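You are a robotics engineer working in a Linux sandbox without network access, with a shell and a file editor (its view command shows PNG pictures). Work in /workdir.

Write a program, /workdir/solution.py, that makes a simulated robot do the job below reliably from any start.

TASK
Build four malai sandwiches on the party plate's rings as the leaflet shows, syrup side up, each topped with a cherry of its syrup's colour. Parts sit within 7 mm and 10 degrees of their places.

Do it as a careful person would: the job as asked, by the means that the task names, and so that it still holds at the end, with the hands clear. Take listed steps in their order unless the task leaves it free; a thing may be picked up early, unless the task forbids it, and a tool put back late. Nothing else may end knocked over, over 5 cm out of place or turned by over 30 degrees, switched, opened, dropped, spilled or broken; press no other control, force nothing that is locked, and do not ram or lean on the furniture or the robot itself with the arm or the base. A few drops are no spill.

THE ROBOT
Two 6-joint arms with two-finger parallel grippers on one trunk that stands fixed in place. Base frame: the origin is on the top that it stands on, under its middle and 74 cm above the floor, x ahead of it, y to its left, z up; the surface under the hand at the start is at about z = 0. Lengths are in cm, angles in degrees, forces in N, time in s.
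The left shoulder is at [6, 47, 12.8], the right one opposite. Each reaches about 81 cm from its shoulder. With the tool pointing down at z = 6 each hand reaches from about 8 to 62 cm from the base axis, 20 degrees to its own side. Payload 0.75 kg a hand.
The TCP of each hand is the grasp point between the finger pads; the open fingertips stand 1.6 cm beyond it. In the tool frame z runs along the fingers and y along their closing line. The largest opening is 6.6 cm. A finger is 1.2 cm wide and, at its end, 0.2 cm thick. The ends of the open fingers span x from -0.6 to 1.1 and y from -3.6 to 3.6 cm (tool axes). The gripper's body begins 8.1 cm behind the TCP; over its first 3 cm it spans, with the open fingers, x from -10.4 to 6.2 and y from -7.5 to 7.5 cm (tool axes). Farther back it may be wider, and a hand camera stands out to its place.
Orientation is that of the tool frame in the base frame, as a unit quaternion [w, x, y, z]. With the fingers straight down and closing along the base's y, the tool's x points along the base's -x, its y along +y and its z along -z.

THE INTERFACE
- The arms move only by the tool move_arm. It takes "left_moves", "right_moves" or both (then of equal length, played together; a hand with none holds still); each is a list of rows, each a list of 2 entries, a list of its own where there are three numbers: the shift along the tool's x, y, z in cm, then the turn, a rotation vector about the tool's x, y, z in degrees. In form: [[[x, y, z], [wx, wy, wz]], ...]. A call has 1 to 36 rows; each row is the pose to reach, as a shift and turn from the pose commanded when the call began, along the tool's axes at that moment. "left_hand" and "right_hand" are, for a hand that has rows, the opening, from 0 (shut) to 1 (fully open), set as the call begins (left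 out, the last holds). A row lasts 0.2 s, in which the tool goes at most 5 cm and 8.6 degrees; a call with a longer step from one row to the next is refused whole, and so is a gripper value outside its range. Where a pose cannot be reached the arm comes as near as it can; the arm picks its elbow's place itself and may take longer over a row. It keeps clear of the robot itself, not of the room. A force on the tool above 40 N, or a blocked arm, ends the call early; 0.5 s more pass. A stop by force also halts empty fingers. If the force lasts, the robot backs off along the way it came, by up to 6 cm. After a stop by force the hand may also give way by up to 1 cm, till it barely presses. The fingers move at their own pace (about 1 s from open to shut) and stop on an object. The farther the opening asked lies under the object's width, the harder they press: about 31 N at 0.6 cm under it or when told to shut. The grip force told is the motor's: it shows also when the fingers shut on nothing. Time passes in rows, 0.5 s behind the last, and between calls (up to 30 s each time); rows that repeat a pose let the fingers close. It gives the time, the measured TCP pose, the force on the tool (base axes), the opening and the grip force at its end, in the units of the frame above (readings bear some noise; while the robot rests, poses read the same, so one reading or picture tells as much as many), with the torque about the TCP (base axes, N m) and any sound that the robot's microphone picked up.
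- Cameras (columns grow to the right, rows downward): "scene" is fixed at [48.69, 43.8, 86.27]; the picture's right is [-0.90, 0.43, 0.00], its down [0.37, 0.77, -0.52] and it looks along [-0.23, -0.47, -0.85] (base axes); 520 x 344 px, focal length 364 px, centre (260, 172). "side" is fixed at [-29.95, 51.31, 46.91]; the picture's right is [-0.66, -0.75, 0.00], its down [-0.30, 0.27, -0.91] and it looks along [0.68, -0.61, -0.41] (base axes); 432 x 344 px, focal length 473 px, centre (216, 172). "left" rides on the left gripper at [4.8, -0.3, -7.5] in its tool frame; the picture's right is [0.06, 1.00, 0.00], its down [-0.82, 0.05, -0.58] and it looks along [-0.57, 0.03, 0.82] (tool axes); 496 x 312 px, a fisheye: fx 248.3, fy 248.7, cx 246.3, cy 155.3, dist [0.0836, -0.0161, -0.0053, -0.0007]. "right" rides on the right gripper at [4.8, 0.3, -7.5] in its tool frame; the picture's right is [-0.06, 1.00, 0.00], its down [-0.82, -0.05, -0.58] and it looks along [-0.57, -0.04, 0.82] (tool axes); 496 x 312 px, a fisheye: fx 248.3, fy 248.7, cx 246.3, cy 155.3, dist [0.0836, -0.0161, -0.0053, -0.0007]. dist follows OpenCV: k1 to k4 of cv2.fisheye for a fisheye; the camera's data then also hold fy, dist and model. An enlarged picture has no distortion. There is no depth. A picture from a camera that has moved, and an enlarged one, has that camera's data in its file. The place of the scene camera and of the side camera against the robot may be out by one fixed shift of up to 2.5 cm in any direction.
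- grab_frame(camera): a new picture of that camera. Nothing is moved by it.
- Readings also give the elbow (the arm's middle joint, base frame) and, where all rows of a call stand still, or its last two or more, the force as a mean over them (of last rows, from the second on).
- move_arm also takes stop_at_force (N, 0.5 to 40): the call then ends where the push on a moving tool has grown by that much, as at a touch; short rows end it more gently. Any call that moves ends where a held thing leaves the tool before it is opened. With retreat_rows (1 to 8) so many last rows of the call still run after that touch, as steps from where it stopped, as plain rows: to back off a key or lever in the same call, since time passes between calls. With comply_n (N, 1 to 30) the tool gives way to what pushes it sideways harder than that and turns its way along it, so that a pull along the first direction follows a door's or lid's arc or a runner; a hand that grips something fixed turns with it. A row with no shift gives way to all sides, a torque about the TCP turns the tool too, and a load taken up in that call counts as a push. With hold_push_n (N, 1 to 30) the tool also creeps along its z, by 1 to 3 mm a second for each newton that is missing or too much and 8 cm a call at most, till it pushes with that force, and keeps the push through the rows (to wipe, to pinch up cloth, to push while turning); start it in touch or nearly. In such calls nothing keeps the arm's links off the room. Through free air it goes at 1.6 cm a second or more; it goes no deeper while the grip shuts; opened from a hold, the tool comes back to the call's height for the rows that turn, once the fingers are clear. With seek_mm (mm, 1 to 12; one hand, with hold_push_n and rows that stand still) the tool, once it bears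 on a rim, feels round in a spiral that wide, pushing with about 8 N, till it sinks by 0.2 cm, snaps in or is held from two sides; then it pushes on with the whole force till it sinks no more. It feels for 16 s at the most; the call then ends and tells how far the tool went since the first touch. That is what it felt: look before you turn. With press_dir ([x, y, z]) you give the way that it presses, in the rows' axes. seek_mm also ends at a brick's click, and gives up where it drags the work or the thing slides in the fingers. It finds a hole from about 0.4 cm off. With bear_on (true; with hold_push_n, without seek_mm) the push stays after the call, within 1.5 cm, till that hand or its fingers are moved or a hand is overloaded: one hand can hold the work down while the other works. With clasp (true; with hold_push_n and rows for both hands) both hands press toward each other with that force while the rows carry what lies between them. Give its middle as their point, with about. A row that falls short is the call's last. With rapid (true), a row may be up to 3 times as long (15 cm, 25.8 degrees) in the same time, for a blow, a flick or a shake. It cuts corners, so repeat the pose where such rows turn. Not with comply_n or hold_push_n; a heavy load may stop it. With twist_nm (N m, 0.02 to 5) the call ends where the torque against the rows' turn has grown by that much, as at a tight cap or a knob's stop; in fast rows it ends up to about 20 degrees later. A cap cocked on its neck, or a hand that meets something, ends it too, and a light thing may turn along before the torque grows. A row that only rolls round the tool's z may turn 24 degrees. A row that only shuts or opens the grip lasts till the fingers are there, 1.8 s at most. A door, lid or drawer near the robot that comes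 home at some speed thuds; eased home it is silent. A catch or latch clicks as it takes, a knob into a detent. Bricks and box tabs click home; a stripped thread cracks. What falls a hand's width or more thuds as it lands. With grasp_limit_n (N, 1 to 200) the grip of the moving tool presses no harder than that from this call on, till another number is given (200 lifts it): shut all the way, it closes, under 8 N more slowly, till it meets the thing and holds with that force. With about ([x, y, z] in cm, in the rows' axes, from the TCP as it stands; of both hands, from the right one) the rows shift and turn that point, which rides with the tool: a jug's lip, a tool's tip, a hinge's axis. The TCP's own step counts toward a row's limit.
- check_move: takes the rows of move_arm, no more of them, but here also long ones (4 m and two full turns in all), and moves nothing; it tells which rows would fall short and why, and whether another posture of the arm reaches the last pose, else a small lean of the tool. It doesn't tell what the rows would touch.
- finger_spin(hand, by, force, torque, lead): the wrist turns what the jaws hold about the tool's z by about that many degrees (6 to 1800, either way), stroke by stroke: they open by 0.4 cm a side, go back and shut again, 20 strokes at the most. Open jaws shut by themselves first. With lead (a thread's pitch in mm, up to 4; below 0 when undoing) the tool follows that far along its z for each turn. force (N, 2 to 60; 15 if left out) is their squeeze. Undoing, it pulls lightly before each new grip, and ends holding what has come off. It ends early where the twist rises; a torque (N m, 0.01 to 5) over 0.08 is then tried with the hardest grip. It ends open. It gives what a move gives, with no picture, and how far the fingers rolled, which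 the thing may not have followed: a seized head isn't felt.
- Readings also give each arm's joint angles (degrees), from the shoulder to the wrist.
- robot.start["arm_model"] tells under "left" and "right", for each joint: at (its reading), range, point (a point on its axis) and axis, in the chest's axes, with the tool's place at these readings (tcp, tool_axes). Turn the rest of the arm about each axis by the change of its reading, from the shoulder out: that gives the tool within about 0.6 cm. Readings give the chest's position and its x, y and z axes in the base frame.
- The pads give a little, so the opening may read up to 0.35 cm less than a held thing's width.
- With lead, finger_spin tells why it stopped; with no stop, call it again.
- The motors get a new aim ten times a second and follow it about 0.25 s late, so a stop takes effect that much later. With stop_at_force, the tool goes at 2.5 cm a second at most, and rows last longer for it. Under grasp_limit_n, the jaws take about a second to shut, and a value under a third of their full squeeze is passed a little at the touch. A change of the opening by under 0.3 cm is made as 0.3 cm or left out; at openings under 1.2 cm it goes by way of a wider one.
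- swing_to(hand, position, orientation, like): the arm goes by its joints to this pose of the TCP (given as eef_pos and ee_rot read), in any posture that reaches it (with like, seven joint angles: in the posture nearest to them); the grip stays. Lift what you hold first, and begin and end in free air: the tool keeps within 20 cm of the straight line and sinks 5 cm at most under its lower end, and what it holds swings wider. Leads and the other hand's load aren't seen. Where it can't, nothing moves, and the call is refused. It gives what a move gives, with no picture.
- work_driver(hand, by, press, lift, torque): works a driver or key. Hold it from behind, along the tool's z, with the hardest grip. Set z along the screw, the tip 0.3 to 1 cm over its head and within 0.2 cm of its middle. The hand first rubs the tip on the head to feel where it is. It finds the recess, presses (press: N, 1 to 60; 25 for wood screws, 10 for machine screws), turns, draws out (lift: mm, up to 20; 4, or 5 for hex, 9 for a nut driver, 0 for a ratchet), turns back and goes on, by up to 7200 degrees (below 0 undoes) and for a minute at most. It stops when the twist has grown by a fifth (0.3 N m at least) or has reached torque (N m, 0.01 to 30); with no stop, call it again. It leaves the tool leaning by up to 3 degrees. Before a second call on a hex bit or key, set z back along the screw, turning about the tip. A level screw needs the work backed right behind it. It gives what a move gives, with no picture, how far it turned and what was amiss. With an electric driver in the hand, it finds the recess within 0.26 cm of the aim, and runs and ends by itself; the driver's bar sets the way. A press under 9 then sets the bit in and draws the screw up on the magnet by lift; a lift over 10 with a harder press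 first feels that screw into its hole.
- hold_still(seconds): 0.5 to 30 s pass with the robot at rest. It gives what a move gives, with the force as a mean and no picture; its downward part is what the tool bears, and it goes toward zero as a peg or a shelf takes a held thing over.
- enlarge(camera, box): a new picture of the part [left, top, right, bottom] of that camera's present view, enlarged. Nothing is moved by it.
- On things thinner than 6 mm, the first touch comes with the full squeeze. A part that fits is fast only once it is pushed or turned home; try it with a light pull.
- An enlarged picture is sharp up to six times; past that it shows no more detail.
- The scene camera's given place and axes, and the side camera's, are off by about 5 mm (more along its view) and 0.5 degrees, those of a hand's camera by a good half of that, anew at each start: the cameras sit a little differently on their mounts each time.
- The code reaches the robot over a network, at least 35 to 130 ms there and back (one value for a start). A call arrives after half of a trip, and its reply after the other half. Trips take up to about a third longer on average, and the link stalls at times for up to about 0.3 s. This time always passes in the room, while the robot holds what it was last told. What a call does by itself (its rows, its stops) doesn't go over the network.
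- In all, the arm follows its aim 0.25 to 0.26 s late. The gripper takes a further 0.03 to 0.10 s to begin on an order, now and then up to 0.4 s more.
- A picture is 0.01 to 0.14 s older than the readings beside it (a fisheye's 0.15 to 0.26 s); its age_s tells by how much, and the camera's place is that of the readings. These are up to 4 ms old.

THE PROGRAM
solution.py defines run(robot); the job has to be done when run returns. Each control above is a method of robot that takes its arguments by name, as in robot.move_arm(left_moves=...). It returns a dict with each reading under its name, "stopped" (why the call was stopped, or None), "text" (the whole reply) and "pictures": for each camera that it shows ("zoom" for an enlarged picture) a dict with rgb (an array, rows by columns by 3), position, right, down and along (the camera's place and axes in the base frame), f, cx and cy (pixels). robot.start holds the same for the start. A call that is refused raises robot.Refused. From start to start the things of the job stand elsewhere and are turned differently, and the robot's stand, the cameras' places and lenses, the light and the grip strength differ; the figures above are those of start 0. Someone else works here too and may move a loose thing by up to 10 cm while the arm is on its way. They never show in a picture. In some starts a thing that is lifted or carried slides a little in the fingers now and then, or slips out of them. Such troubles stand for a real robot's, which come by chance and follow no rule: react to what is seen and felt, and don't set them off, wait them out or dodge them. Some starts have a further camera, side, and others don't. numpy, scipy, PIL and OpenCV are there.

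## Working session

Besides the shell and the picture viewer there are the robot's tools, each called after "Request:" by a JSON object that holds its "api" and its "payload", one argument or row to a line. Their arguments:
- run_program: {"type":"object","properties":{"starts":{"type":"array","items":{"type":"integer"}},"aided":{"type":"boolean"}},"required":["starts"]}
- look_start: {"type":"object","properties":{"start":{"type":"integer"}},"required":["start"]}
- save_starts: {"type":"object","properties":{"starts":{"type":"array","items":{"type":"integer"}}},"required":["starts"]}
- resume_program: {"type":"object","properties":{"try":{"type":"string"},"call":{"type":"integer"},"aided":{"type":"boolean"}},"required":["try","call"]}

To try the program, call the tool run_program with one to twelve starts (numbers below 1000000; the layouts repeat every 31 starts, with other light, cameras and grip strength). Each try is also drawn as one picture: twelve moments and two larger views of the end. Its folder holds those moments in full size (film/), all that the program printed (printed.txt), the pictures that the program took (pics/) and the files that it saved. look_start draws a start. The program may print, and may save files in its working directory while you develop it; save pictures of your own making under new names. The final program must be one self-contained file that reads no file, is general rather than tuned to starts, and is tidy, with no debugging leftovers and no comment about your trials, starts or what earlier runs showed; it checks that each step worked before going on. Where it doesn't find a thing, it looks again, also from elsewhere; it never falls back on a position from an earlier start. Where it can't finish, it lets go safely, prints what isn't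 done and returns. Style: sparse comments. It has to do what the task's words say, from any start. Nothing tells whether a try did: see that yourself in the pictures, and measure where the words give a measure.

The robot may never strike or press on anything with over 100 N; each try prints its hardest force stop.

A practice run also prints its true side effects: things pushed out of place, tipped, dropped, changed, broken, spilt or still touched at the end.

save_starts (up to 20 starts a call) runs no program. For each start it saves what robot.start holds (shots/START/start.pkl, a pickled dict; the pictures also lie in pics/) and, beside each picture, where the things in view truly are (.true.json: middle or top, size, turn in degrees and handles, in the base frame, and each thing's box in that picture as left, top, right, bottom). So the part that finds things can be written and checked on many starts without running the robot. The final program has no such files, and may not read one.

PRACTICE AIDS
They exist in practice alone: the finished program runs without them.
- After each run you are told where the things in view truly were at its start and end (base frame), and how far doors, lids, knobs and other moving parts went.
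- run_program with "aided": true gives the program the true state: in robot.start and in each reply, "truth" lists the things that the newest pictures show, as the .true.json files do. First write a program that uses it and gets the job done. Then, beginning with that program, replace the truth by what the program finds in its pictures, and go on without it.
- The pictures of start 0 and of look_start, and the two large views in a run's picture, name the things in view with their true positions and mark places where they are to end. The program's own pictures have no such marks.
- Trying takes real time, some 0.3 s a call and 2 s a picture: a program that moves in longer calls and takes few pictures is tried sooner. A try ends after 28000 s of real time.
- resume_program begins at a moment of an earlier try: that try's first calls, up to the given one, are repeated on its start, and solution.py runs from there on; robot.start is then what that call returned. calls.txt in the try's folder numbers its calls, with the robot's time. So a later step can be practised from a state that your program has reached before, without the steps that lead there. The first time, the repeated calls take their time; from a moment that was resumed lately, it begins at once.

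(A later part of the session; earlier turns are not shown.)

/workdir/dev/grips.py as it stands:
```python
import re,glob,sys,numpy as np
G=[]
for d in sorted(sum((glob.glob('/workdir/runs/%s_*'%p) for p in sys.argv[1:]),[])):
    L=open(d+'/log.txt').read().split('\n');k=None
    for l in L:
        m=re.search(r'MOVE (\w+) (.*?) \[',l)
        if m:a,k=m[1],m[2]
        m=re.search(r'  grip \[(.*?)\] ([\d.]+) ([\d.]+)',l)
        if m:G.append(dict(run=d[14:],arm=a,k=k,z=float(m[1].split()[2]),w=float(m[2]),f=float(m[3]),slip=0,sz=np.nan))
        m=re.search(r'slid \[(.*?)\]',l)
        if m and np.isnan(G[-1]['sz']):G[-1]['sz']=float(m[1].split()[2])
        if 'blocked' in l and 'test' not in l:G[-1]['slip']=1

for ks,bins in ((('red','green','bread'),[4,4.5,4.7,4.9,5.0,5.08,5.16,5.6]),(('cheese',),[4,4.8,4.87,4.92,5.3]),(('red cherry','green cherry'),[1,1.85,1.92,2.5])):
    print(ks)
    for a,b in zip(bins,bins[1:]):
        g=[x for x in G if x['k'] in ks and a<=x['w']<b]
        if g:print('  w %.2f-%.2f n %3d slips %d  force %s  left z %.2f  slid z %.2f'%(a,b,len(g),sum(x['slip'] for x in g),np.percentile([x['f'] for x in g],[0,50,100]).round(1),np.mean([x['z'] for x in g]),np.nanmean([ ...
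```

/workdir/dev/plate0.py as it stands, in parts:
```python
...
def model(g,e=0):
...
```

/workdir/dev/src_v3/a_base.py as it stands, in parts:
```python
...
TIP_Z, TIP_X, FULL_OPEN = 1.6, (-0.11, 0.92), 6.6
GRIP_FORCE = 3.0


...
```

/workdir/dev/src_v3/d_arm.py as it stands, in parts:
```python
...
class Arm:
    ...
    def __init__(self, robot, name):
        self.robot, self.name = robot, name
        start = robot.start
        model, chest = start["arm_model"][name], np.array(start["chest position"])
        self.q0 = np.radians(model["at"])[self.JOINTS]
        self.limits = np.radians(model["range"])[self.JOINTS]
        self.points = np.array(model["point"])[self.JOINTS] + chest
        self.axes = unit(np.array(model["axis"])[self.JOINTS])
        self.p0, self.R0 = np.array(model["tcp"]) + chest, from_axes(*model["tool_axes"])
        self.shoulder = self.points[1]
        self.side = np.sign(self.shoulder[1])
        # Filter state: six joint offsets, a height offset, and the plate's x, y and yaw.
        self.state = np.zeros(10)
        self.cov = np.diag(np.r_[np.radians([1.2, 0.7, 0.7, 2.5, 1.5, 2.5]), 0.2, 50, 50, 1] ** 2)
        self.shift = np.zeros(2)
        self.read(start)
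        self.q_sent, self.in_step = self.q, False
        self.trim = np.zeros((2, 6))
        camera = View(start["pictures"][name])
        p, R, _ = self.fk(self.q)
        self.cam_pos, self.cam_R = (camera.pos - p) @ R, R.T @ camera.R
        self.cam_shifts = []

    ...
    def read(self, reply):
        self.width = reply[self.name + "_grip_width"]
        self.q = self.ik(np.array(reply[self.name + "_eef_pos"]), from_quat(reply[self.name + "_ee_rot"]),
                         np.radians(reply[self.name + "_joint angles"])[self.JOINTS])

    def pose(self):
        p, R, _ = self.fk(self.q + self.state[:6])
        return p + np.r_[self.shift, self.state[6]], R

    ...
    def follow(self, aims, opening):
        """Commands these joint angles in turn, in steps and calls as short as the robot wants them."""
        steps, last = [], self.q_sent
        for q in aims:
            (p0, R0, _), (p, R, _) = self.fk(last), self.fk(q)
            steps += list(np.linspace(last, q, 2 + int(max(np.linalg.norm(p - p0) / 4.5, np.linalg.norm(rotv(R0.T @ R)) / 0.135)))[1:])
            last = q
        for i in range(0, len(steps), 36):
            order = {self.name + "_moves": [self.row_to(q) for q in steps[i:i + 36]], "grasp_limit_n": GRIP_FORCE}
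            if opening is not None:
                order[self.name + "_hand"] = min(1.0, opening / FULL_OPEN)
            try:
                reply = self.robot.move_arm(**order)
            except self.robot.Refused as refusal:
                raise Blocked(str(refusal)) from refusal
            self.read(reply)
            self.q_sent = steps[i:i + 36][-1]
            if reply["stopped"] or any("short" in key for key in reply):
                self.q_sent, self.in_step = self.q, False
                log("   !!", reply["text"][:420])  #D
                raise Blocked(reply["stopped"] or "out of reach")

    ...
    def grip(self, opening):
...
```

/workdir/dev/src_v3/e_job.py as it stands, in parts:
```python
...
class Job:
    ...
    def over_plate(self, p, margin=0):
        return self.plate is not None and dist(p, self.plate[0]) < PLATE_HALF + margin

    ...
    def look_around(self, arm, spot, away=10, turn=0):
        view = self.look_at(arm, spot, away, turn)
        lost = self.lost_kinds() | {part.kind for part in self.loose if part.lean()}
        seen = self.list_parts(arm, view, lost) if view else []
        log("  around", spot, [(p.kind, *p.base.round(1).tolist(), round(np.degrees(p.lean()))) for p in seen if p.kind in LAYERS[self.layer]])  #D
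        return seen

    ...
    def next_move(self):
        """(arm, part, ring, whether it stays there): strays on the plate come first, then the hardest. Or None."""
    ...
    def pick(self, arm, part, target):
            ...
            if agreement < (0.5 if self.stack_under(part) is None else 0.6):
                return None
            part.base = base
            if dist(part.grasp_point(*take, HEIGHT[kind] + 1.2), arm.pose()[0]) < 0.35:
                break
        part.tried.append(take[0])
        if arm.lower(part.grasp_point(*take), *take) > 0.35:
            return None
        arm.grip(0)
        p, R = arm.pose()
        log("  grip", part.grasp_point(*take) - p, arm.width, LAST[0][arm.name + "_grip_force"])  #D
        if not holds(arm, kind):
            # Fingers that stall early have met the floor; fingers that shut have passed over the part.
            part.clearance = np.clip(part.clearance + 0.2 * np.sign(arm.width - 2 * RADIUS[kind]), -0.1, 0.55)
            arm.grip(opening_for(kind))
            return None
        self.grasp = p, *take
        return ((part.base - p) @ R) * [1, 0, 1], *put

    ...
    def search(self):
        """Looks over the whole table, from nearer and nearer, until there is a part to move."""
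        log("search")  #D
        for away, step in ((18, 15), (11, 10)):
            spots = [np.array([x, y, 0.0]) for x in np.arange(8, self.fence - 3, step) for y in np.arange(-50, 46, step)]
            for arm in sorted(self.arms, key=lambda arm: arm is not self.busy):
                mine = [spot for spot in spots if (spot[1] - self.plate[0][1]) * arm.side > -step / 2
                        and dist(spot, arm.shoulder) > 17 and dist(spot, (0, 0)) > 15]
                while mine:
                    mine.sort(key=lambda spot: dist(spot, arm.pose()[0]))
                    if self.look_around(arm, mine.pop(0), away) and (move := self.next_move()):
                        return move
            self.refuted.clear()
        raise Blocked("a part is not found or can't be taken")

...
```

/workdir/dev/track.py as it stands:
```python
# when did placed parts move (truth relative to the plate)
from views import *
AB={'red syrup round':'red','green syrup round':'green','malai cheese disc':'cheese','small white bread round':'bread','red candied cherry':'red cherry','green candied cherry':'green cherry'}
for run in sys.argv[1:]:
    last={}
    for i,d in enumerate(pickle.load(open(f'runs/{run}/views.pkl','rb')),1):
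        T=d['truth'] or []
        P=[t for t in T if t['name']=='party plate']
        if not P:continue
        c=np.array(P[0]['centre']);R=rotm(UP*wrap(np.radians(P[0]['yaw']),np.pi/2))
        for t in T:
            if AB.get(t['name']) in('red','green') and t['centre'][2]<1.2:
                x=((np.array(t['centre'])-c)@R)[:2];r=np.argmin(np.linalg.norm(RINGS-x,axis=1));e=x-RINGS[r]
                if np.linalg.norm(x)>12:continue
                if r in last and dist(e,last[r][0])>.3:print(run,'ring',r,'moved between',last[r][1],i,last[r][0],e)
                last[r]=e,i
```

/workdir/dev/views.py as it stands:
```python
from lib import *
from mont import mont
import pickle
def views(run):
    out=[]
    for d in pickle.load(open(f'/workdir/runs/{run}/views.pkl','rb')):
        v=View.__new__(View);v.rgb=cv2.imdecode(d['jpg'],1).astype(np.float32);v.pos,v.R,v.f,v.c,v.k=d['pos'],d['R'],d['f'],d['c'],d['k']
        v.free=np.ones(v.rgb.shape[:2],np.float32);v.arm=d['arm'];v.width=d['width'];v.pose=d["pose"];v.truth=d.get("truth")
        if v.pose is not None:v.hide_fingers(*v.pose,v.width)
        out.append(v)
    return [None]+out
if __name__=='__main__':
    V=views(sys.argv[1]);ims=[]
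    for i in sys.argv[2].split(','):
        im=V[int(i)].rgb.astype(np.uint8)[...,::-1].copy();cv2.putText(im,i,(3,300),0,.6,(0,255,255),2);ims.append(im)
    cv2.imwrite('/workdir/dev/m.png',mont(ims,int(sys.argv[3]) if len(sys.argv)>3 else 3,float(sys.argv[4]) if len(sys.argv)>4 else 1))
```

Request:
{"api": "run_program", "payload": {
  "starts": [1002,1005],
  "aided": true
}}

```text
start 1002: the program ran to its end; ended at 616 s after 414 calls; force stops 0; side effects: none; picture: runs/022_start1002/film.png
truly, at the start (base frame, cm): party plate middle [30.6, -7.7, 0.9], turned -92.0 degrees; red syrup round middle [25.7, 28.8, 1.0], turned -90.0 degrees; malai cheese disc middle [25.7, -42.8, 0.9], turned -90.0 degrees; small white bread round middle [42.7, 28.8, 1.0], turned -90.0 degrees; red candied cherry middle [29.2, 13.2, 1.2], turned -90.0 degrees; green syrup round middle [34.2, 28.8, 1.0], turned -90.0 degrees; malai cheese disc middle [34.2, -42.8, 0.9], turned -90.0 degrees; small white bread round middle [42.7, 20.2, 1.0], turned -90.0 degrees; green candied cherry middle [38.2, 13.2, 1.2], turned -90.0 degrees; red syrup round middle [34.2, 20.2, 1.0], turned -90.0 degrees; malai cheese disc middle [34.2, -34.2, 0.9], turned -90.0 degrees; small white bread round middle [42.7, -42.8, 1.0], turned -90.0 degrees; red candied cherry middle [38.2, -27.2, 1.2], turned -90.0 degrees; green syrup round middle [25.7, 20.2, 1.0], turned -90.0 degrees; malai cheese disc middle [3.8, -29.2, 0.5], turned 38.0 degrees; small white bread round middle [42.7, -34.2, 1.0], turned -90.0 degrees
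truly, at the end (base frame, cm): party plate middle [30.6, -7.7, 0.9], turned -92.0 degrees; red syrup round middle [35.4, -3.1, 1.1], turned -107.0 degrees; malai cheese disc middle [25.9, -12.3, 2.1], turned -41.0 degrees; small white bread round middle [26.0, -3.0, 3.1], turned -105.0 degrees; red candied cherry middle [35.4, -3.1, 4.5], turned -101.0 degrees; green syrup round middle [35.1, -12.4, 1.1], turned -86.0 degrees; malai cheese disc middle [35.0, -12.5, 2.1], turned -49.0 degrees; small white bread round middle [35.4, -3.4, 3.1], turned -93.0 degrees; green candied cherry middle [26.0, -2.9, 4.5], turned -113.0 degrees; red syrup round middle [25.8, -12.2, 1.1], turned -99.0 degrees; malai cheese disc middle [35.4, -3.1, 2.1], turned -58.0 degrees; small white bread round middle [25.8, -12.2, 3.1], turned -31.0 degrees; red candied cherry middle [25.8, -12.4, 4.5], turned -66.0 degrees; green syrup round middle [25.9, -2.8, 1.1], turned -104.0 degrees; malai cheese disc middle [26.1, -2.8, 2.1], turned 48.0 degrees; small white bread round middle [35.3, -12.5, 3.1], turned -40.0 degrees
views 100 moves 16 blocked 0 grip 6.7 [100] END [4, 4, 4, 4] t 615.5

start 1005: the program ran to its end; ended at 625 s after 424 calls; force stops 0; side effects: none; picture: runs/022_start1005/film.png
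truly, at the start (base frame, cm): party plate middle [29.5, -5.5, 0.9], turned 180.0 degrees; red syrup round middle [25.3, 29.2, 1.0], turned -88.0 degrees; malai cheese disc middle [15.4, -31.3, 0.5], turned 123.0 degrees; small white bread round middle [42.2, 29.9, 1.0], turned -88.0 degrees; red candied cherry middle [29.4, 13.8, 1.2], turned -88.0 degrees; green syrup round middle [33.8, 29.6, 1.0], turned -88.0 degrees; malai cheese disc middle [34.2, -42.8, 0.9], turned -90.0 degrees; small white bread round middle [42.6, 21.3, 1.0], turned -88.0 degrees; green candied cherry middle [38.4, 14.2, 1.2], turned -88.0 degrees; red syrup round middle [34.1, 21.0, 1.0], turned -88.0 degrees; malai cheese disc middle [34.2, -34.2, 0.9], turned -90.0 degrees; small white bread round middle [42.7, -42.8, 1.0], turned -90.0 degrees; red candied cherry middle [38.2, -27.2, 1.2], turned -90.0 degrees; green syrup round middle [25.6, 20.6, 1.0], turned -88.0 degrees; malai cheese disc middle [25.1, -44.8, 0.9], turned -180.0 degrees; small white bread round middle [42.7, -34.2, 1.0], turned -90.0 degrees
truly, at the end (base frame, cm): party plate middle [29.5, -5.5, 0.9], turned 180.0 degrees; red syrup round middle [34.2, -0.7, 1.1], turned -104.0 degrees; malai cheese disc middle [24.8, -0.7, 2.1], turned 146.0 degrees; small white bread round middle [24.8, -0.9, 3.1], turned -106.0 degrees; red candied cherry middle [34.3, -0.7, 4.5], turned -106.0 degrees; green syrup round middle [34.1, -10.1, 1.1], turned -90.0 degrees; malai cheese disc middle [34.2, -0.8, 2.1], turned -41.0 degrees; small white bread round middle [34.3, -0.9, 3.1], turned -93.0 degrees; green candied cherry middle [24.9, -0.6, 4.5], turned -115.0 degrees; red syrup round middle [24.7, -10.1, 1.1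], turned -117.0 degrees; malai cheese disc middle [34.1, -10.4, 2.1], turned -62.0 degrees; small white bread round middle [24.8, -10.1, 3.1], turned -28.0 degrees; red candied cherry middle [24.8, -10.2, 4.5], turned -57.0 degrees; green syrup round middle [24.8, -0.6, 1.1], turned -103.0 degrees; malai cheese disc middle [24.7, -10.1, 2.1], turned -173.0 degrees; small white bread round middle [34.4, -10.1, 3.1], turned -36.0 degrees
views 100 moves 16 blocked 0 grip 10.7 [100] END [4, 4, 4, 4] t 625.3
```

```bash
cd /workdir; for d in runs/022_*; do echo $d; grep -E "STEPS|blocked" $d/log.txt | cut -c1-80; done
```

```text
runs/022_start1002
[22] STEPS 5.02/2.0 4.94/2.8 4.94/2.6 4.71/4.4 4.71/4.2
[26] STEPS 4.98/2.3 4.90/3.0 4.90/2.8 4.71/4.7 4.71/4.8
[30] STEPS 5.05/2.4 4.90/3.6 4.90/2.3 4.71/5.1 4.71/4.7
[34] STEPS 5.02/1.8 4.86/2.7 4.86/2.8 4.75/3.9 4.67/4.6
[42] STEPS 4.90/2.5 4.94/2.8 4.94/2.9 4.90/5.8 4.90/5.9
[46] STEPS 4.94/2.2 4.94/3.6 4.94/3.8 4.90/5.9 4.90/5.9
[50] STEPS 4.86/3.0 4.86/3.9 4.86/3.1 4.83/6.1 4.83/5.6
[54] STEPS 4.86/4.3 4.86/3.5 4.86/3.9 4.86/3.7 4.86/4.0
[62] STEPS 5.02/1.7 4.94/2.8 4.86/3.4 4.75/5.9 4.67/5.2
[66] STEPS 4.98/3.0 4.94/2.7 4.94/3.8 4.79/5.0 4.75/5.0
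[70] STEPS 5.02/2.3 4.94/2.8 4.94/2.6 4.75/4.7 4.71/4.5
[74] STEPS 4.86/2.7 4.83/3.3 4.83/3.5 4.71/4.2 4.71/4.1
[82] STEPS 1.90/3.4 1.90/3.6 1.90/3.7 1.90/3.7 1.90/3.4
[86] STEPS 1.90/2.8 1.90/3.7 1.90/3.5 1.82/5.1 1.82/5.7
[90] STEPS 1.94/2.5 1.90/3.2 1.90/3.4 1.82/5.1 1.82/5.2
[94] STEPS 1.90/4.2 1.90/3.7 1.90/4.0 1.86/3.4 1.86/3.7
runs/022_start1005
[22] STEPS 4.79/3.8 4.79/4.2 4.79/4.2 4.79/4.3 4.79/4.3
[26] STEPS 4.73/4.1 4.73/5.1 4.73/4.9 4.73/4.1 4.73/4.8
[30] STEPS 5.05/1.6 5.05/2.0 5.05/1.8 4.88/3.6 4.86/3.2
[34] STEPS 4.65/4.0 4.65/4.1 4.65/4.0 4.65/4.4 4.65/3.9
[42] STEPS 4.88/2.9 4.86/4.0 4.86/4.6 4.86/4.0 4.86/4.6
[46] STEPS 4.86/4.2 4.86/3.8 4.86/4.5 4.86/3.6 4.86/3.8
[50] STEPS 4.86/3.3 4.86/4.3 4.86/4.2 4.86/4.3 4.86/3.9
[54] STEPS 4.92/4.1 4.92/4.7 4.92/3.9 4.92/4.4 4.92/4.3
[62] STEPS 4.79/3.4 4.79/4.4 4.79/4.2 4.79/4.1 4.79/3.8
[66] STEPS 4.86/2.7 4.86/2.8 4.88/2.8 4.81/3.6 4.81/3.8
[70] STEPS 4.92/3.3 4.92/3.0 4.92/3.2 4.69/5.4 4.69/5.2
[74] STEPS 4.71/3.9 4.71/4.2 4.71/3.6 4.71/4.3 4.71/4.2
[82] STEPS 1.90/3.7 1.90/3.1 1.88/4.0 1.88/3.0 1.88/3.7
[86] STEPS 1.88/4.2 1.88/3.6 1.88/4.0 1.88/3.3 1.88/4.0
[90] STEPS 1.86/3.8 1.86/4.4 1.86/4.1 1.86/3.6 1.86/4.4
[94] STEPS 1.88/4.8 1.88/3.9 1.88/4.6 1.88/5.0 1.88/4.5
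```

```bash
cd /workdir; python - <<'E'
p='src/a_base.py';s=open(p).read()
s=s.replace("GRIP_FORCE = 3.0\n","# Force limits of the grip, in N: soft food dents from about 7 on.\nGRIP_LIMITS, FIRM_GRIP = (3.0, 4.5, 6.0), 2.9\n")
open(p,'w').write(s)
p='src/d_arm.py';s=open(p).read()
s=s.replace('"grasp_limit_n": GRIP_FORCE}','"grasp_limit_n": self.limit}')
s=s.replace("""        self.trim = np.zeros((2, 6))
""","""        self.trim = np.zeros((2, 6))
        self.limit = GRIP_LIMITS[0]
""")
s=s.replace("""        self.width = reply[self.name + "_grip_width"]
""","""        self.width, self.squeeze = reply[self.name + "_grip_width"], reply[self.name + "_grip_force"]
""")
s=s.replace("self.limits = np.radians(model[\"range\"])[self.JOINTS]\n        ","")
s=s.rstrip('\n')+'''

    def pinch(self):
        """Shuts the fingers gently, and firms up a grip that has come out too light."""
        for limit in GRIP_LIMITS:
            self.limit = limit
            self.grip(0)
            if self.squeeze > FIRM_GRIP:
                break


'''
open(p,'w').write(s)
p='src/e_job.py';s=open(p).read()
s=s.replace("""        arm.grip(0)
        p, R = arm.pose()""","""        arm.pinch()
        p, R = arm.pose()""")
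s=s.replace('''LAST[0][arm.name + "_grip_force"])  #D''','''arm.squeeze, arm.limit)  #D''')
s=s.replace("""                    if self.look_around(arm, mine.pop(0), away) and (move := self.next_move()):
""","""                    spot = mine.pop(0)
                    if self.look_around(arm, spot, 11 if self.over_plate(spot, 2) else away) and (move := self.next_move()):
""")
open(p,'w').write(s)
E
grep -n "self.limits" src/*.py; tail -5 src/d_arm.py | cat -A | tail -4; sed -i 's/reply\[a + ._grip_force.\] > 5.5/reply[a + "_grip_force"] > 6.5/' src/z_dev.txt; dev/build.sh
```

```text
            if self.squeeze > FIRM_GRIP:$
                break$
$
$
1293 solution.py
```

Request:
{"api": "run_program", "payload": {
  "starts": [2011,2012,2013,2014,2015,2016,2017,2018],
  "aided": true
}}

```text
start 2011: the program ran to its end; ended at 570 s after 379 calls; force stops 0; side effects: none; picture: runs/023_start2011/film.png
truly, at the start (base frame, cm): party plate middle [34.4, -4.8, 0.9], turned -98.0 degrees; red syrup round middle [26.8, 31.1, 1.0], turned -93.0 degrees; malai cheese disc middle [12.3, -30.3, 0.5], turned 119.0 degrees; small white bread round middle [43.7, 30.2, 1.0], turned -93.0 degrees; red candied cherry middle [29.5, 15.3, 1.2], turned -93.0 degrees; green syrup round middle [35.3, 30.7, 1.0], turned -93.0 degrees; malai cheese disc middle [34.2, -42.8, 0.9], turned -90.0 degrees; small white bread round middle [43.3, 21.6, 1.0], turned -93.0 degrees; green candied cherry middle [38.4, 14.9, 1.2], turned -93.0 degrees; red syrup round middle [34.8, 22.1, 1.0], turned -93.0 degrees; malai cheese disc middle [34.2, -34.2, 0.9], turned -90.0 degrees; small white bread round middle [42.7, -42.8, 1.0], turned -90.0 degrees;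 red candied cherry middle [38.2, -27.2, 1.2], turned -90.0 degrees; green syrup round middle [26.3, 22.5, 1.0], turned -93.0 degrees; malai cheese disc middle [23.9, -31.7, 0.9], turned -170.0 degrees; small white bread round middle [42.7, -34.2, 1.0], turned -90.0 degrees
truly, at the end (base frame, cm): party plate middle [34.4, -4.8, 0.9], turned -98.0 degrees; red syrup round middle [39.7, -0.8, 1.1], turned -111.0 degrees; malai cheese disc middle [29.1, -8.7, 2.1], turned 109.0 degrees; small white bread round middle [30.6, 0.4, 3.1], turned -152.0 degrees; red candied cherry middle [39.7, -0.8, 4.5], turned -95.0 degrees; green syrup round middle [38.2, -10.0, 1.1], turned -84.0 degrees; malai cheese disc middle [38.4, -10.2, 2.1], turned -50.0 degrees; small white bread round middle [39.9, -0.9, 3.1], turned -92.0 degrees; green candied cherry middle [30.4, 0.5, 4.5], turned -110.0 degrees; red syrup round middle [29.1, -8.6, 1.1], turned -115.0 degrees; malai cheese disc middle [39.7, -0.9, 2.1], turned -61.0 degrees; small white bread round middle [29.2, -8.7, 3.1], turned -32.0 degrees; red candied cherry middle [29.1, -8.9, 4.5], turned -62.0 degrees; green syrup round middle [30.4, 0.7, 1.1], turned -111.0 degrees; malai cheese disc middle [30.4, 0.4, 2.1], turned -132.0 degrees; small white bread round middle [38.5, -10.1, 3.1], turned -45.0 degrees
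views 100 moves 16 blocked 0 grip 6.1 [100] END [4, 4, 4, 4] t 570.0

start 2012: the program ran to its end; ended at 605 s after 390 calls; force stops 0; side effects: none; picture: runs/023_start2012/film.png
truly, at the start (base frame, cm): party plate middle [31.9, -7.2, 0.9], turned -93.0 degrees; red syrup round middle [25.7, 28.8, 1.0], turned -90.0 degrees; malai cheese disc middle [23.4, -45.2, 0.9], turned -123.0 degrees; small white bread round middle [42.7, 28.8, 1.0], turned -90.0 degrees; red candied cherry middle [29.2, 13.2, 1.2], turned -90.0 degrees; green syrup round middle [34.2, 28.8, 1.0], turned -90.0 degrees; malai cheese disc middle [34.2, -42.8, 0.9], turned -90.0 degrees; small white bread round middle [42.7, 20.2, 1.0], turned -90.0 degrees; green candied cherry middle [38.2, 13.2, 1.2], turned -90.0 degrees; red syrup round middle [34.2, 20.2, 1.0], turned -90.0 degrees; malai cheese disc middle [34.2, -34.2, 0.9], turned -90.0 degrees; small white bread round middle [42.7, -42.8, 1.0], turned -90.0 degrees; red candied cherry middle [38.2, -27.2, 1.2], turned -90.0 degrees; green syrup round middle [25.7, 20.2, 1.0], turned -90.0 degrees; malai cheese disc middle [17.4, -31.5, 0.5], turned 130.0 degrees; small white bread round middle [42.7, -34.2, 1.0], turned -90.0 degrees
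truly, at the end (base frame, cm): party plate middle [31.9, -7.2, 0.9], turned -93.0 degrees; red syrup round middle [36.8, -2.7, 1.1], turned -105.0 degrees; malai cheese disc middle [26.9, -11.7, 2.1], turned -108.0 degrees; small white bread round middle [27.4, -2.2, 3.1], turned -104.0 degrees; red candied cherry middle [36.8, -2.7, 4.5], turned -98.0 degrees; green syrup round middle [36.2, -11.9, 1.1], turned -83.0 degrees; malai cheese disc middle [36.2, -12.1, 2.1], turned -50.0 degrees; small white bread round middle [36.8, -2.8, 3.1], turned -97.0 degrees; green candied cherry middle [27.3, -2.2, 4.5], turned -130.0 degrees; red syrup round middle [27.1, -11.5, 1.1], turned -127.0 degrees; malai cheese disc middle [36.7, -2.7, 2.1], turned -59.0 degrees; small white bread round middle [26.9, -11.6, 3.1], turned -32.0 degrees; red candied cherry middle [26.9, -11.7, 4.5], turned -61.0 degrees; green syrup round middle [27.4, -2.2, 1.1], turned -102.0 degrees; malai cheese disc middle [27.4, -2.2, 2.1], turned -180.0 degrees; small white bread round middle [36.3, -12.2, 3.1], turned -40.0 degrees
views 106 moves 17 blocked 0 grip 7.1 [106] END [4, 4, 4, 4] t 605.4

start 2013: the program ran to its end; ended at 561 s after 377 calls; force stops 0; side effects: none; picture: runs/023_start2013/film.png
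truly, at the start (base frame, cm): party plate middle [34.3, -0.6, 0.9], turned -89.0 degrees; red syrup round middle [25.2, 33.9, 1.0], turned -85.0 degrees; malai cheese disc middle [8.0, -30.8, 0.5], turned -138.0 degrees; small white bread round middle [42.1, 35.5, 1.0], turned -85.0 degrees; red candied cherry middle [30.1, 18.7, 1.2], turned -85.0 degrees; green syrup round middle [33.6, 34.7, 1.0], turned -85.0 degrees; malai cheese disc middle [34.2, -37.8, 0.9], turned -90.0 degrees; small white bread round middle [42.9, 26.9, 1.0], turned -85.0 degrees; green candied cherry middle [39.1, 19.5, 1.2], turned -85.0 degrees; red syrup round middle [34.4, 26.1, 1.0], turned -85.0 degrees; malai cheese disc middle [34.2, -29.2, 0.9], turned -90.0 degrees; small white bread round middle [42.7, -37.8, 1.0], turned -90.0 degrees; red candied cherry middle [38.2, -22.2, 1.2], turned -90.0 degrees; green syrup round middle [26.0, 25.3, 1.0], turned -85.0 degrees; malai cheese disc middle [25.6, -32.9, 0.9], turned -139.0 degrees; small white bread round middle [42.7, -29.2, 1.0], turned -90.0 degrees
truly, at the end (base frame, cm): party plate middle [34.3, -0.6, 0.9], turned -89.0 degrees; red syrup round middle [29.7, -5.2, 1.1], turned -116.0 degrees; malai cheese disc middle [29.8, -5.5, 2.1], turned 159.0 degrees; small white bread round middle [29.5, 3.9, 3.1], turned -140.0 degrees; red candied cherry middle [38.9, 4.3, 4.5], turned -81.0 degrees; green syrup round middle [39.0, -5.0, 1.1], turned -104.0 degrees; malai cheese disc middle [39.1, -5.5, 2.1], turned -56.0 degrees; small white bread round middle [39.1, 4.1, 3.1], turned -85.0 degrees; green candied cherry middle [29.5, 4.2, 4.5], turned -107.0 degrees; red syrup round middle [38.9, 4.3, 1.1], turned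 -101.0 degrees; malai cheese disc middle [38.9, 4.1, 2.1], turned -74.0 degrees; small white bread round middle [29.7, -5.4, 3.1], turned -34.0 degrees; red candied cherry middle [29.8, -5.6, 4.5], turned -73.0 degrees; green syrup round middle [29.4, 4.1, 1.1], turned -103.0 degrees; malai cheese disc middle [29.3, 3.8, 2.1], turned -109.0 degrees; small white bread round middle [39.2, -5.3, 3.1], turned -90.0 degrees
views 101 moves 16 blocked 0 grip 5.9 [101] END [4, 4, 4, 4] t 560.7

start 2014: the program ran to its end; ended at 604 s after 407 calls; force stops 0; side effects: none; picture: runs/023_start2014/film.png
truly, at the start (base frame, cm): party plate middle [33.0, -6.5, 0.9], turned -91.0 degrees; red syrup round middle [25.7, 26.8, 1.0], turned -90.0 degrees; malai cheese disc middle [25.7, -42.8, 0.9], turned -90.0 degrees; small white bread round middle [42.7, 26.8, 1.0], turned -90.0 degrees; red candied cherry middle [29.2, 11.2, 1.2], turned -90.0 degrees; green syrup round middle [34.2, 26.8, 1.0], turned -90.0 degrees; malai cheese disc middle [34.2, -42.8, 0.9], turned -90.0 degrees; small white bread round middle [42.7, 18.2, 1.0], turned -90.0 degrees; green candied cherry middle [38.2, 11.2, 1.2], turned -90.0 degrees; red syrup round middle [34.2, 18.2, 1.0], turned -90.0 degrees; malai cheese disc middle [34.2, -34.2, 0.9], turned -90.0 degrees; small white bread round middle [42.7, -42.8, 1.0], turned -90.0 degrees; red candied cherry middle [38.2, -27.2, 1.2], turned -90.0 degrees; green syrup round middle [25.7, 18.2, 1.0], turned -90.0 degrees; malai cheese disc middle [17.4, -36.4, 0.5], turned 129.0 degrees; small white bread round middle [42.7, -34.2, 1.0], turned -90.0 degrees
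truly, at the end (base frame, cm): party plate middle [33.0, -6.5, 0.9], turned -91.0 degrees; red syrup round middle [37.8, -1.8, 1.1], turned -101.0 degrees; malai cheese disc middle [28.2, -11.1, 2.1], turned -45.0 degrees; small white bread round middle [28.5, -1.8, 3.1], turned -100.0 degrees; red candied cherry middle [37.7, -1.8, 4.5], turned -115.0 degrees; green syrup round middle [37.5, -11.2, 1.1], turned -73.0 degrees; malai cheese disc middle [37.5, -11.4, 2.1], turned -51.0 degrees; small white bread round middle [37.9, -1.9, 3.1], turned -90.0 degrees; green candied cherry middle [28.3, -1.6, 4.5], turned -108.0 degrees; red syrup round middle [28.1, -10.8, 1.1], turned -93.0 degrees; malai cheese disc middle [37.7, -1.8, 2.1], turned -59.0 degrees; small white bread round middle [28.1, -11.0, 3.1], turned -33.0 degrees; red candied cherry middle [28.2, -11.0, 4.5], turned -68.0 degrees; green syrup round middle [28.3, -1.5, 1.1], turned -103.0 degrees; malai cheese disc middle [28.4, -1.6, 2.1], turned 180.0 degrees; small white bread round middle [37.8, -11.3, 3.1], turned -37.0 degrees
views 106 moves 17 blocked 1 grip 10.8 [106] END [4, 4, 4, 4] t 604.4

start 2015: the program ran to its end; ended at 549 s after 356 calls; force stops 0; side effects: none; picture: runs/023_start2015/film.png
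truly, at the start (base frame, cm): party plate middle [31.4, -8.2, 0.9], turned -3.0 degrees; red syrup round middle [25.7, 28.8, 1.0], turned -90.0 degrees; malai cheese disc middle [24.3, -35.9, 0.9], turned -101.0 degrees; small white bread round middle [42.7, 28.8, 1.0], turned -90.0 degrees; red candied cherry middle [29.2, 13.2, 1.2], turned -90.0 degrees; green syrup round middle [34.2, 28.8, 1.0], turned -90.0 degrees; malai cheese disc middle [34.2, -42.8, 0.9], turned -90.0 degrees; small white bread round middle [42.7, 20.2, 1.0], turned -90.0 degrees; green candied cherry middle [38.2, 13.2, 1.2], turned -90.0 degrees; red syrup round middle [34.2, 20.2, 1.0], turned -90.0 degrees; malai cheese disc middle [34.2, -34.2, 0.9], turned -90.0 degrees; small white bread round middle [42.7, -42.8, 1.0], turned -90.0 degrees; red candied cherry middle [38.2, -27.2, 1.2], turned -90.0 degrees; green syrup round middle [25.7, 20.2, 1.0], turned -90.0 degrees; malai cheese disc middle [14.2, -30.5, 0.5], turned -55.0 degrees; small white bread round middle [42.7, -34.2, 1.0], turned -90.0 degrees
truly, at the end (base frame, cm): party plate middle [31.4, -8.2, 0.9], turned -3.0 degrees; red syrup round middle [36.2, -3.6, 1.1], turned -107.0 degrees; malai cheese disc middle [26.5, -12.7, 2.1], turned -73.0 degrees; small white bread round middle [27.0, -3.4, 3.1], turned -102.0 degrees; red candied cherry middle [36.3, -3.7, 4.5], turned -88.0 degrees; green syrup round middle [36.0, -12.9, 1.1], turned -80.0 degrees; malai cheese disc middle [35.9, -13.2, 2.1], turned -50.0 degrees; small white bread round middle [36.3, -3.9, 3.1], turned -93.0 degrees; green candied cherry middle [26.9, -3.3, 4.5], turned -112.0 degrees; red syrup round middle [26.3, -12.6, 1.1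], turned -92.0 degrees; malai cheese disc middle [36.2, -3.8, 2.1], turned -60.0 degrees; small white bread round middle [26.5, -12.7, 3.1], turned -32.0 degrees; red candied cherry middle [26.5, -12.8, 4.5], turned -58.0 degrees; green syrup round middle [26.8, -3.1, 1.1], turned -103.0 degrees; malai cheese disc middle [26.8, -3.1, 2.1], turned -50.0 degrees; small white bread round middle [35.9, -13.1, 3.1], turned -35.0 degrees
views 100 moves 16 blocked 0 grip 8.9 [100] END [4, 4, 4, 4] t 549.4

start 2016: the program ran to its end; ended at 576 s after 371 calls; force stops 0; side effects: none; picture: runs/023_start2016/film.png
truly, at the start (base frame, cm): party plate middle [29.9, -7.2, 0.9], turned -88.0 degrees; red syrup round middle [26.5, 28.1, 1.0], turned -89.0 degrees; malai cheese disc middle [23.4, -42.5, 0.9], turned -89.0 degrees; small white bread round middle [43.5, 28.3, 1.0], turned -89.0 degrees; red candied cherry middle [30.2, 12.5, 1.2], turned -89.0 degrees; green syrup round middle [35.0, 28.2, 1.0], turned -89.0 degrees; malai cheese disc middle [34.4, -43.7, 0.9], turned -90.0 degrees; small white bread round middle [43.6, 19.8, 1.0], turned -89.0 degrees; green candied cherry middle [39.2, 12.7, 1.2], turned -89.0 degrees; red syrup round middle [35.1, 19.6, 1.0], turned -89.0 degrees; malai cheese disc middle [34.4, -35.1, 0.9], turned -90.0 degrees; small white bread round middle [42.9, -43.7, 1.0], turned -90.0 degrees; red candied cherry middle [38.4, -28.1, 1.2], turned -90.0 degrees; green syrup round middle [26.6, 19.5, 1.0], turned -89.0 degrees; malai cheese disc middle [13.6, -29.3, 0.5], turned 153.0 degrees; small white bread round middle [42.9, -35.1, 1.0], turned -90.0 degrees
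truly, at the end (base frame, cm): party plate middle [29.9, -7.2, 0.9], turned -88.0 degrees; red syrup round middle [34.4, -2.3, 1.1], turned -107.0 degrees; malai cheese disc middle [25.3, -12.0, 2.1], turned -38.0 degrees; small white bread round middle [25.1, -2.7, 3.1], turned -103.0 degrees; red candied cherry middle [34.3, -2.3, 4.5], turned -75.0 degrees; green syrup round middle [34.6, -11.5, 1.1], turned -85.0 degrees; malai cheese disc middle [34.7, -11.7, 2.1], turned -46.0 degrees; small white bread round middle [34.4, -2.4, 3.1], turned -94.0 degrees; green candied cherry middle [25.0, -2.6, 4.5], turned -113.0 degrees; red syrup round middle [25.3, -11.9, 1.1], turned -118.0 degrees; malai cheese disc middle [34.4, -2.3, 2.1], turned -54.0 degrees; small white bread round middle [25.3, -11.9, 3.1], turned -28.0 degrees; red candied cherry middle [25.2, -12.1, 4.5], turned -58.0 degrees; green syrup round middle [24.9, -2.7, 1.1], turned -104.0 degrees; malai cheese disc middle [25.0, -2.5, 2.1], turned 147.0 degrees; small white bread round middle [34.9, -11.7, 3.1], turned -42.0 degrees
views 108 moves 17 blocked 0 grip 13.8 [108] END [4, 4, 4, 4] t 576.1

start 2017: the program ran to its end; ended at 566 s after 372 calls; force stops 0; side effects: none; picture: runs/023_start2017/film.png
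truly, at the start (base frame, cm): party plate middle [34.9, -0.5, 0.9], turned 170.0 degrees; red syrup round middle [26.8, 34.6, 1.0], turned -92.0 degrees; malai cheese disc middle [17.2, -23.8, 0.5], turned -86.0 degrees; small white bread round middle [43.7, 34.1, 1.0], turned -92.0 degrees; red candied cherry middle [29.8, 18.9, 1.2], turned -92.0 degrees; green syrup round middle [35.2, 34.3, 1.0], turned -92.0 degrees; malai cheese disc middle [34.2, -37.8, 0.9], turned -90.0 degrees; small white bread round middle [43.5, 25.5, 1.0], turned -92.0 degrees; green candied cherry middle [38.8, 18.6, 1.2], turned -92.0 degrees; red syrup round middle [35.0, 25.7, 1.0], turned -92.0 degrees; malai cheese disc middle [34.2, -29.2, 0.9], turned -90.0 degrees; small white bread round middle [42.7, -37.8, 1.0], turned -90.0 degrees; red candied cherry middle [38.2, -22.2, 1.2], turned -90.0 degrees; green syrup round middle [26.5, 26.0, 1.0], turned -92.0 degrees; malai cheese disc middle [25.5, -37.6, 0.9], turned -164.0 degrees; small white bread round middle [42.7, -29.2, 1.0], turned -90.0 degrees
truly, at the end (base frame, cm): party plate middle [34.9, -0.5, 0.9], turned 170.0 degrees; red syrup round middle [29.2, -4.2, 1.1], turned -122.0 degrees; malai cheese disc middle [31.1, 4.9, 2.1], turned -47.0 degrees; small white bread round middle [31.2, 4.8, 3.1], turned -153.0 degrees; red candied cherry middle [40.4, 3.3, 4.5], turned -95.0 degrees; green syrup round middle [38.4, -5.8, 1.1], turned -127.0 degrees; malai cheese disc middle [38.5, -6.0, 2.1], turned -56.0 degrees; small white bread round middle [40.4, 3.2, 3.1], turned -94.0 degrees; green candied cherry middle [31.0, 5.1, 4.5], turned -110.0 degrees; red syrup round middle [40.3, 3.3, 1.1], turned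 -107.0 degrees; malai cheese disc middle [40.5, 3.4, 2.1], turned -70.0 degrees; small white bread round middle [29.4, -4.1, 3.1], turned -39.0 degrees; red candied cherry middle [29.3, -4.2, 4.5], turned -72.0 degrees; green syrup round middle [31.0, 5.1, 1.1], turned -106.0 degrees; malai cheese disc middle [29.5, -4.2, 2.1], turned -129.0 degrees; small white bread round middle [38.8, -5.8, 3.1], turned -74.0 degrees
views 100 moves 16 blocked 0 grip 8.1 [100] END [4, 4, 4, 4] t 565.9

start 2018: the program ran to its end; ended at 643 s after 412 calls; force stops 0; side effects: none; picture: runs/023_start2018/film.png
truly, at the start (base frame, cm): party plate middle [33.1, -10.1, 0.9], turned 85.0 degrees; red syrup round middle [26.5, 27.5, 1.0], turned -91.0 degrees; malai cheese disc middle [25.0, -36.5, 0.9], turned -18.0 degrees; small white bread round middle [43.5, 27.2, 1.0], turned -91.0 degrees; red candied cherry middle [29.8, 11.8, 1.2], turned -91.0 degrees; green syrup round middle [35.0, 27.3, 1.0], turned -91.0 degrees; malai cheese disc middle [34.6, -45.1, 0.9], turned -91.0 degrees; small white bread round middle [43.3, 18.6, 1.0], turned -91.0 degrees; green candied cherry middle [38.8, 11.7, 1.2], turned -91.0 degrees; red syrup round middle [34.8, 18.7, 1.0], turned -91.0 degrees; malai cheese disc middle [34.8, -36.5, 0.9], turned -91.0 degrees; small white bread round middle [43.1, -45.3, 1.0], turned -91.0 degrees; red candied cherry middle [38.9, -29.6, 1.2], turned -91.0 degrees; green syrup round middle [26.3, 18.9, 1.0], turned -91.0 degrees; malai cheese disc middle [6.6, -28.4, 0.5], turned 131.0 degrees; small white bread round middle [43.2, -36.7, 1.0], turned -91.0 degrees
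truly, at the end (base frame, cm): party plate middle [33.1, -10.2, 0.9], turned 86.0 degrees; red syrup round middle [38.2, -5.7, 1.1], turned -115.0 degrees; malai cheese disc middle [28.1, -14.7, 2.1], turned 9.0 degrees; small white bread round middle [28.8, -5.2, 3.1], turned -104.0 degrees; red candied cherry middle [38.3, -5.7, 4.5], turned -73.0 degrees; green syrup round middle [37.5, -15.3, 1.1], turned -87.0 degrees; malai cheese disc middle [37.3, -15.4, 2.1], turned -49.0 degrees; small white bread round middle [38.3, -5.9, 3.1], turned -113.0 degrees; green candied cherry middle [28.7, -5.0, 4.5], turned -111.0 degrees; red syrup round middle [28.2, -14.2, 1.1], turned -82.0 degrees; malai cheese disc middle [38.1, -5.9, 2.1], turned -59.0 degrees; small white bread round middle [28.1, -14.5, 3.1], turned -46.0 degrees; red candied cherry middle [28.1, -14.5, 4.5], turned -62.0 degrees; green syrup round middle [28.8, -5.2, 1.1], turned -36.0 degrees; malai cheese disc middle [28.9, -5.1, 2.1], turned 103.0 degrees; small white bread round middle [37.6, -15.1, 3.1], turned -46.0 degrees
views 108 moves 18 blocked 0 grip 11.8 [108] END [4, 4, 4, 4] t 642.9
```

```bash
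cd /workdir; python dev/end.py 023; python dev/track.py $(ls runs | grep ^023_); python dev/grips.py 023; grep -B3 -A6 blocked runs/023_start2014/log.txt | grep -v -E "^(left|right)_" | cut -c1-130; grep -E "MOVE|  grip |study" runs/023_start2014/log.txt | grep -B2 -A3 study | cut -c1-120; cat runs/023_*/log.txt | grep "  grip " | awk '{print $NF}' | sort | uniq -c; for d in runs/023_*; do grep " parts " $d/log.txt | cut -d' ' -f3; done | tr '\n' ' '
```

```text
023_start2011 max err by layer [0.23 0.11 0.23 0.1 ] missing 1 tilt [0. 0. 0. 0.] plate moved 0.0 
023_start2012 max err by layer [0.28 0.15 0.08 0.16] missing 1 tilt [0. 0. 0. 0.] plate moved 0.0 
023_start2013 max err by layer [0.23 0.31 0.2  0.25] missing 1 tilt [0. 0. 0. 0.] plate moved 0.0 
023_start2014 max err by layer [0.34 0.17 0.18 0.14] missing 1 tilt [0. 0. 0. 0.] plate moved 0.0 
023_start2015 max err by layer [0.28 0.22 0.15 0.16] missing 1 tilt [0. 0. 0. 0.] plate moved 0.0 
023_start2016 max err by layer [0.28 0.17 0.17 0.17] missing 1 tilt [0. 0. 0. 0.] plate moved 0.0 
023_start2017 max err by layer [0.34 0.22 0.22 0.19] missing 1 tilt [0. 0. 0. 0.] plate moved 0.0 
023_start2018 max err by layer [0.38 0.24 0.19 0.23] missing 1 tilt [0. 0. 0. 0.] plate moved 0.1 
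('red', 'green', 'bread')
  w 4.50-4.70 n  21 slips 0  force [3.3 4.1 5.7]  left z 0.12  slid z -0.02
  w 4.70-4.90 n  34 slips 0  force [3.  3.6 5.5]  left z 0.14  slid z 0.00
  w 4.90-5.00 n   6 slips 0  force [3.2 3.5 4. ]  left z 0.13  slid z 0.05
  w 5.00-5.08 n   2 slips 0  force [3.2 3.6 4.1]  left z 0.04  slid z -0.21
  w 5.08-5.16 n   2 slips 0  force [3.7 3.8 3.9]  left z 0.10  slid z 0.01
  w 5.16-5.60 n   1 slips 0  force [3.3 3.3 3.3]  left z 0.05  slid z 0.06
('cheese',)
  w 4.80-4.87 n   4 slips 1  force [3.9 4.3 5.3]  left z 0.05  slid z 0.09
  w 4.87-4.92 n  14 slips 0  force [3.1 4.  5.4]  left z 0.13  slid z 0.12
  w 4.92-5.30 n  15 slips 0  force [3.  3.6 4.6]  left z 0.13  slid z 0.08
('red cherry', 'green cherry')
  w 1.85-1.92 n  31 slips 0  force [3.1 4.  5.4]  left z 0.13  slid z 0.05
  w 1.92-2.50 n   1 slips 0  force [3.6 3.6 3.6]  left z 0.10  slid z 0.02
[54] blocked ped in row 6 (right hand): the held thing left the tool; the commanded pose is now the measured one 
[55]   around [ 26.98 -37.39   0.  ] [('cheese', 26.1, -40.5, 0.5, 0)]
[56]   around [ 27.76 -11.32   1.71] []
[56] MOVE right cheese [ 26.07 -40.48   0.46] to 3 True
[59]   study 3 cheese [ 26.07 -40.45   0.39] n [-0. -0.  1.] [np.float64(0.89), 0] Tabs [-0.44 -0.15 -0.06]
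[60]   low [18.05 10.  ] [58.61 10.  ] crowd 0.00 [ 26.02 -40.43   0.36] [-0.05  0.02 -0.03] 1.00 Tabs [-0.48 -0.13 -0.09]
[60]   grip [ 0.03 -0.03  0.06] 4.88 4.1 3.0
[54]   grip [ 0.09 -0.03  0.07] 4.86 3.9 3.0
[56] MOVE right cheese [ 26.07 -40.48   0.46] to 3 True
[59]   study 3 cheese [ 26.07 -40.45   0.39] n [-0. -0.  1.] [np.float64(0.89), 0] Tabs [-0.44 -0.15 -0.06]
[60]   grip [ 0.03 -0.03  0.06] 4.88 4.1 3.0
[66] MOVE right bread [ 42.22 -42.98   0.31] to 3 True
[68]   grip [0.02 0.11 0.15] 4.71 3.9 6.0
     82 3.0
     27 4.5
     22 6.0
16 16 16 16 16 16 16 16 
```

```bash
cd /workdir && cat dev/build.sh && ls src && dev/build.sh final && wc solution.py && grep -n "log(\|keep(\|MOVES\|truth\|#D\|pickle\|open(" solution.py
```

```text
#!/bin/bash
cd /workdir
if [ "$1" = final ]; then cat src/*.py | grep -v '#D$' > solution.py; else cat src/*.py src/z_dev.txt $1 > solution.py; fi
python -c "import ast;ast.parse(open('solution.py').read())" && wc -l solution.py
a_base.py
b_view.py
c_parts.py
d_arm.py
e_job.py
z_dev.txt
1226 solution.py
 1226  7952 60563 solution.py
181:    inner, outer = (np.log(view.sample(X[::3] + grid + N[::3] * d)[0].max(-1) + 20) for d in (-0.1, 0.1))
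251:    r, g, b = np.moveaxis(np.log(rgb + 10), -1, 0)
```

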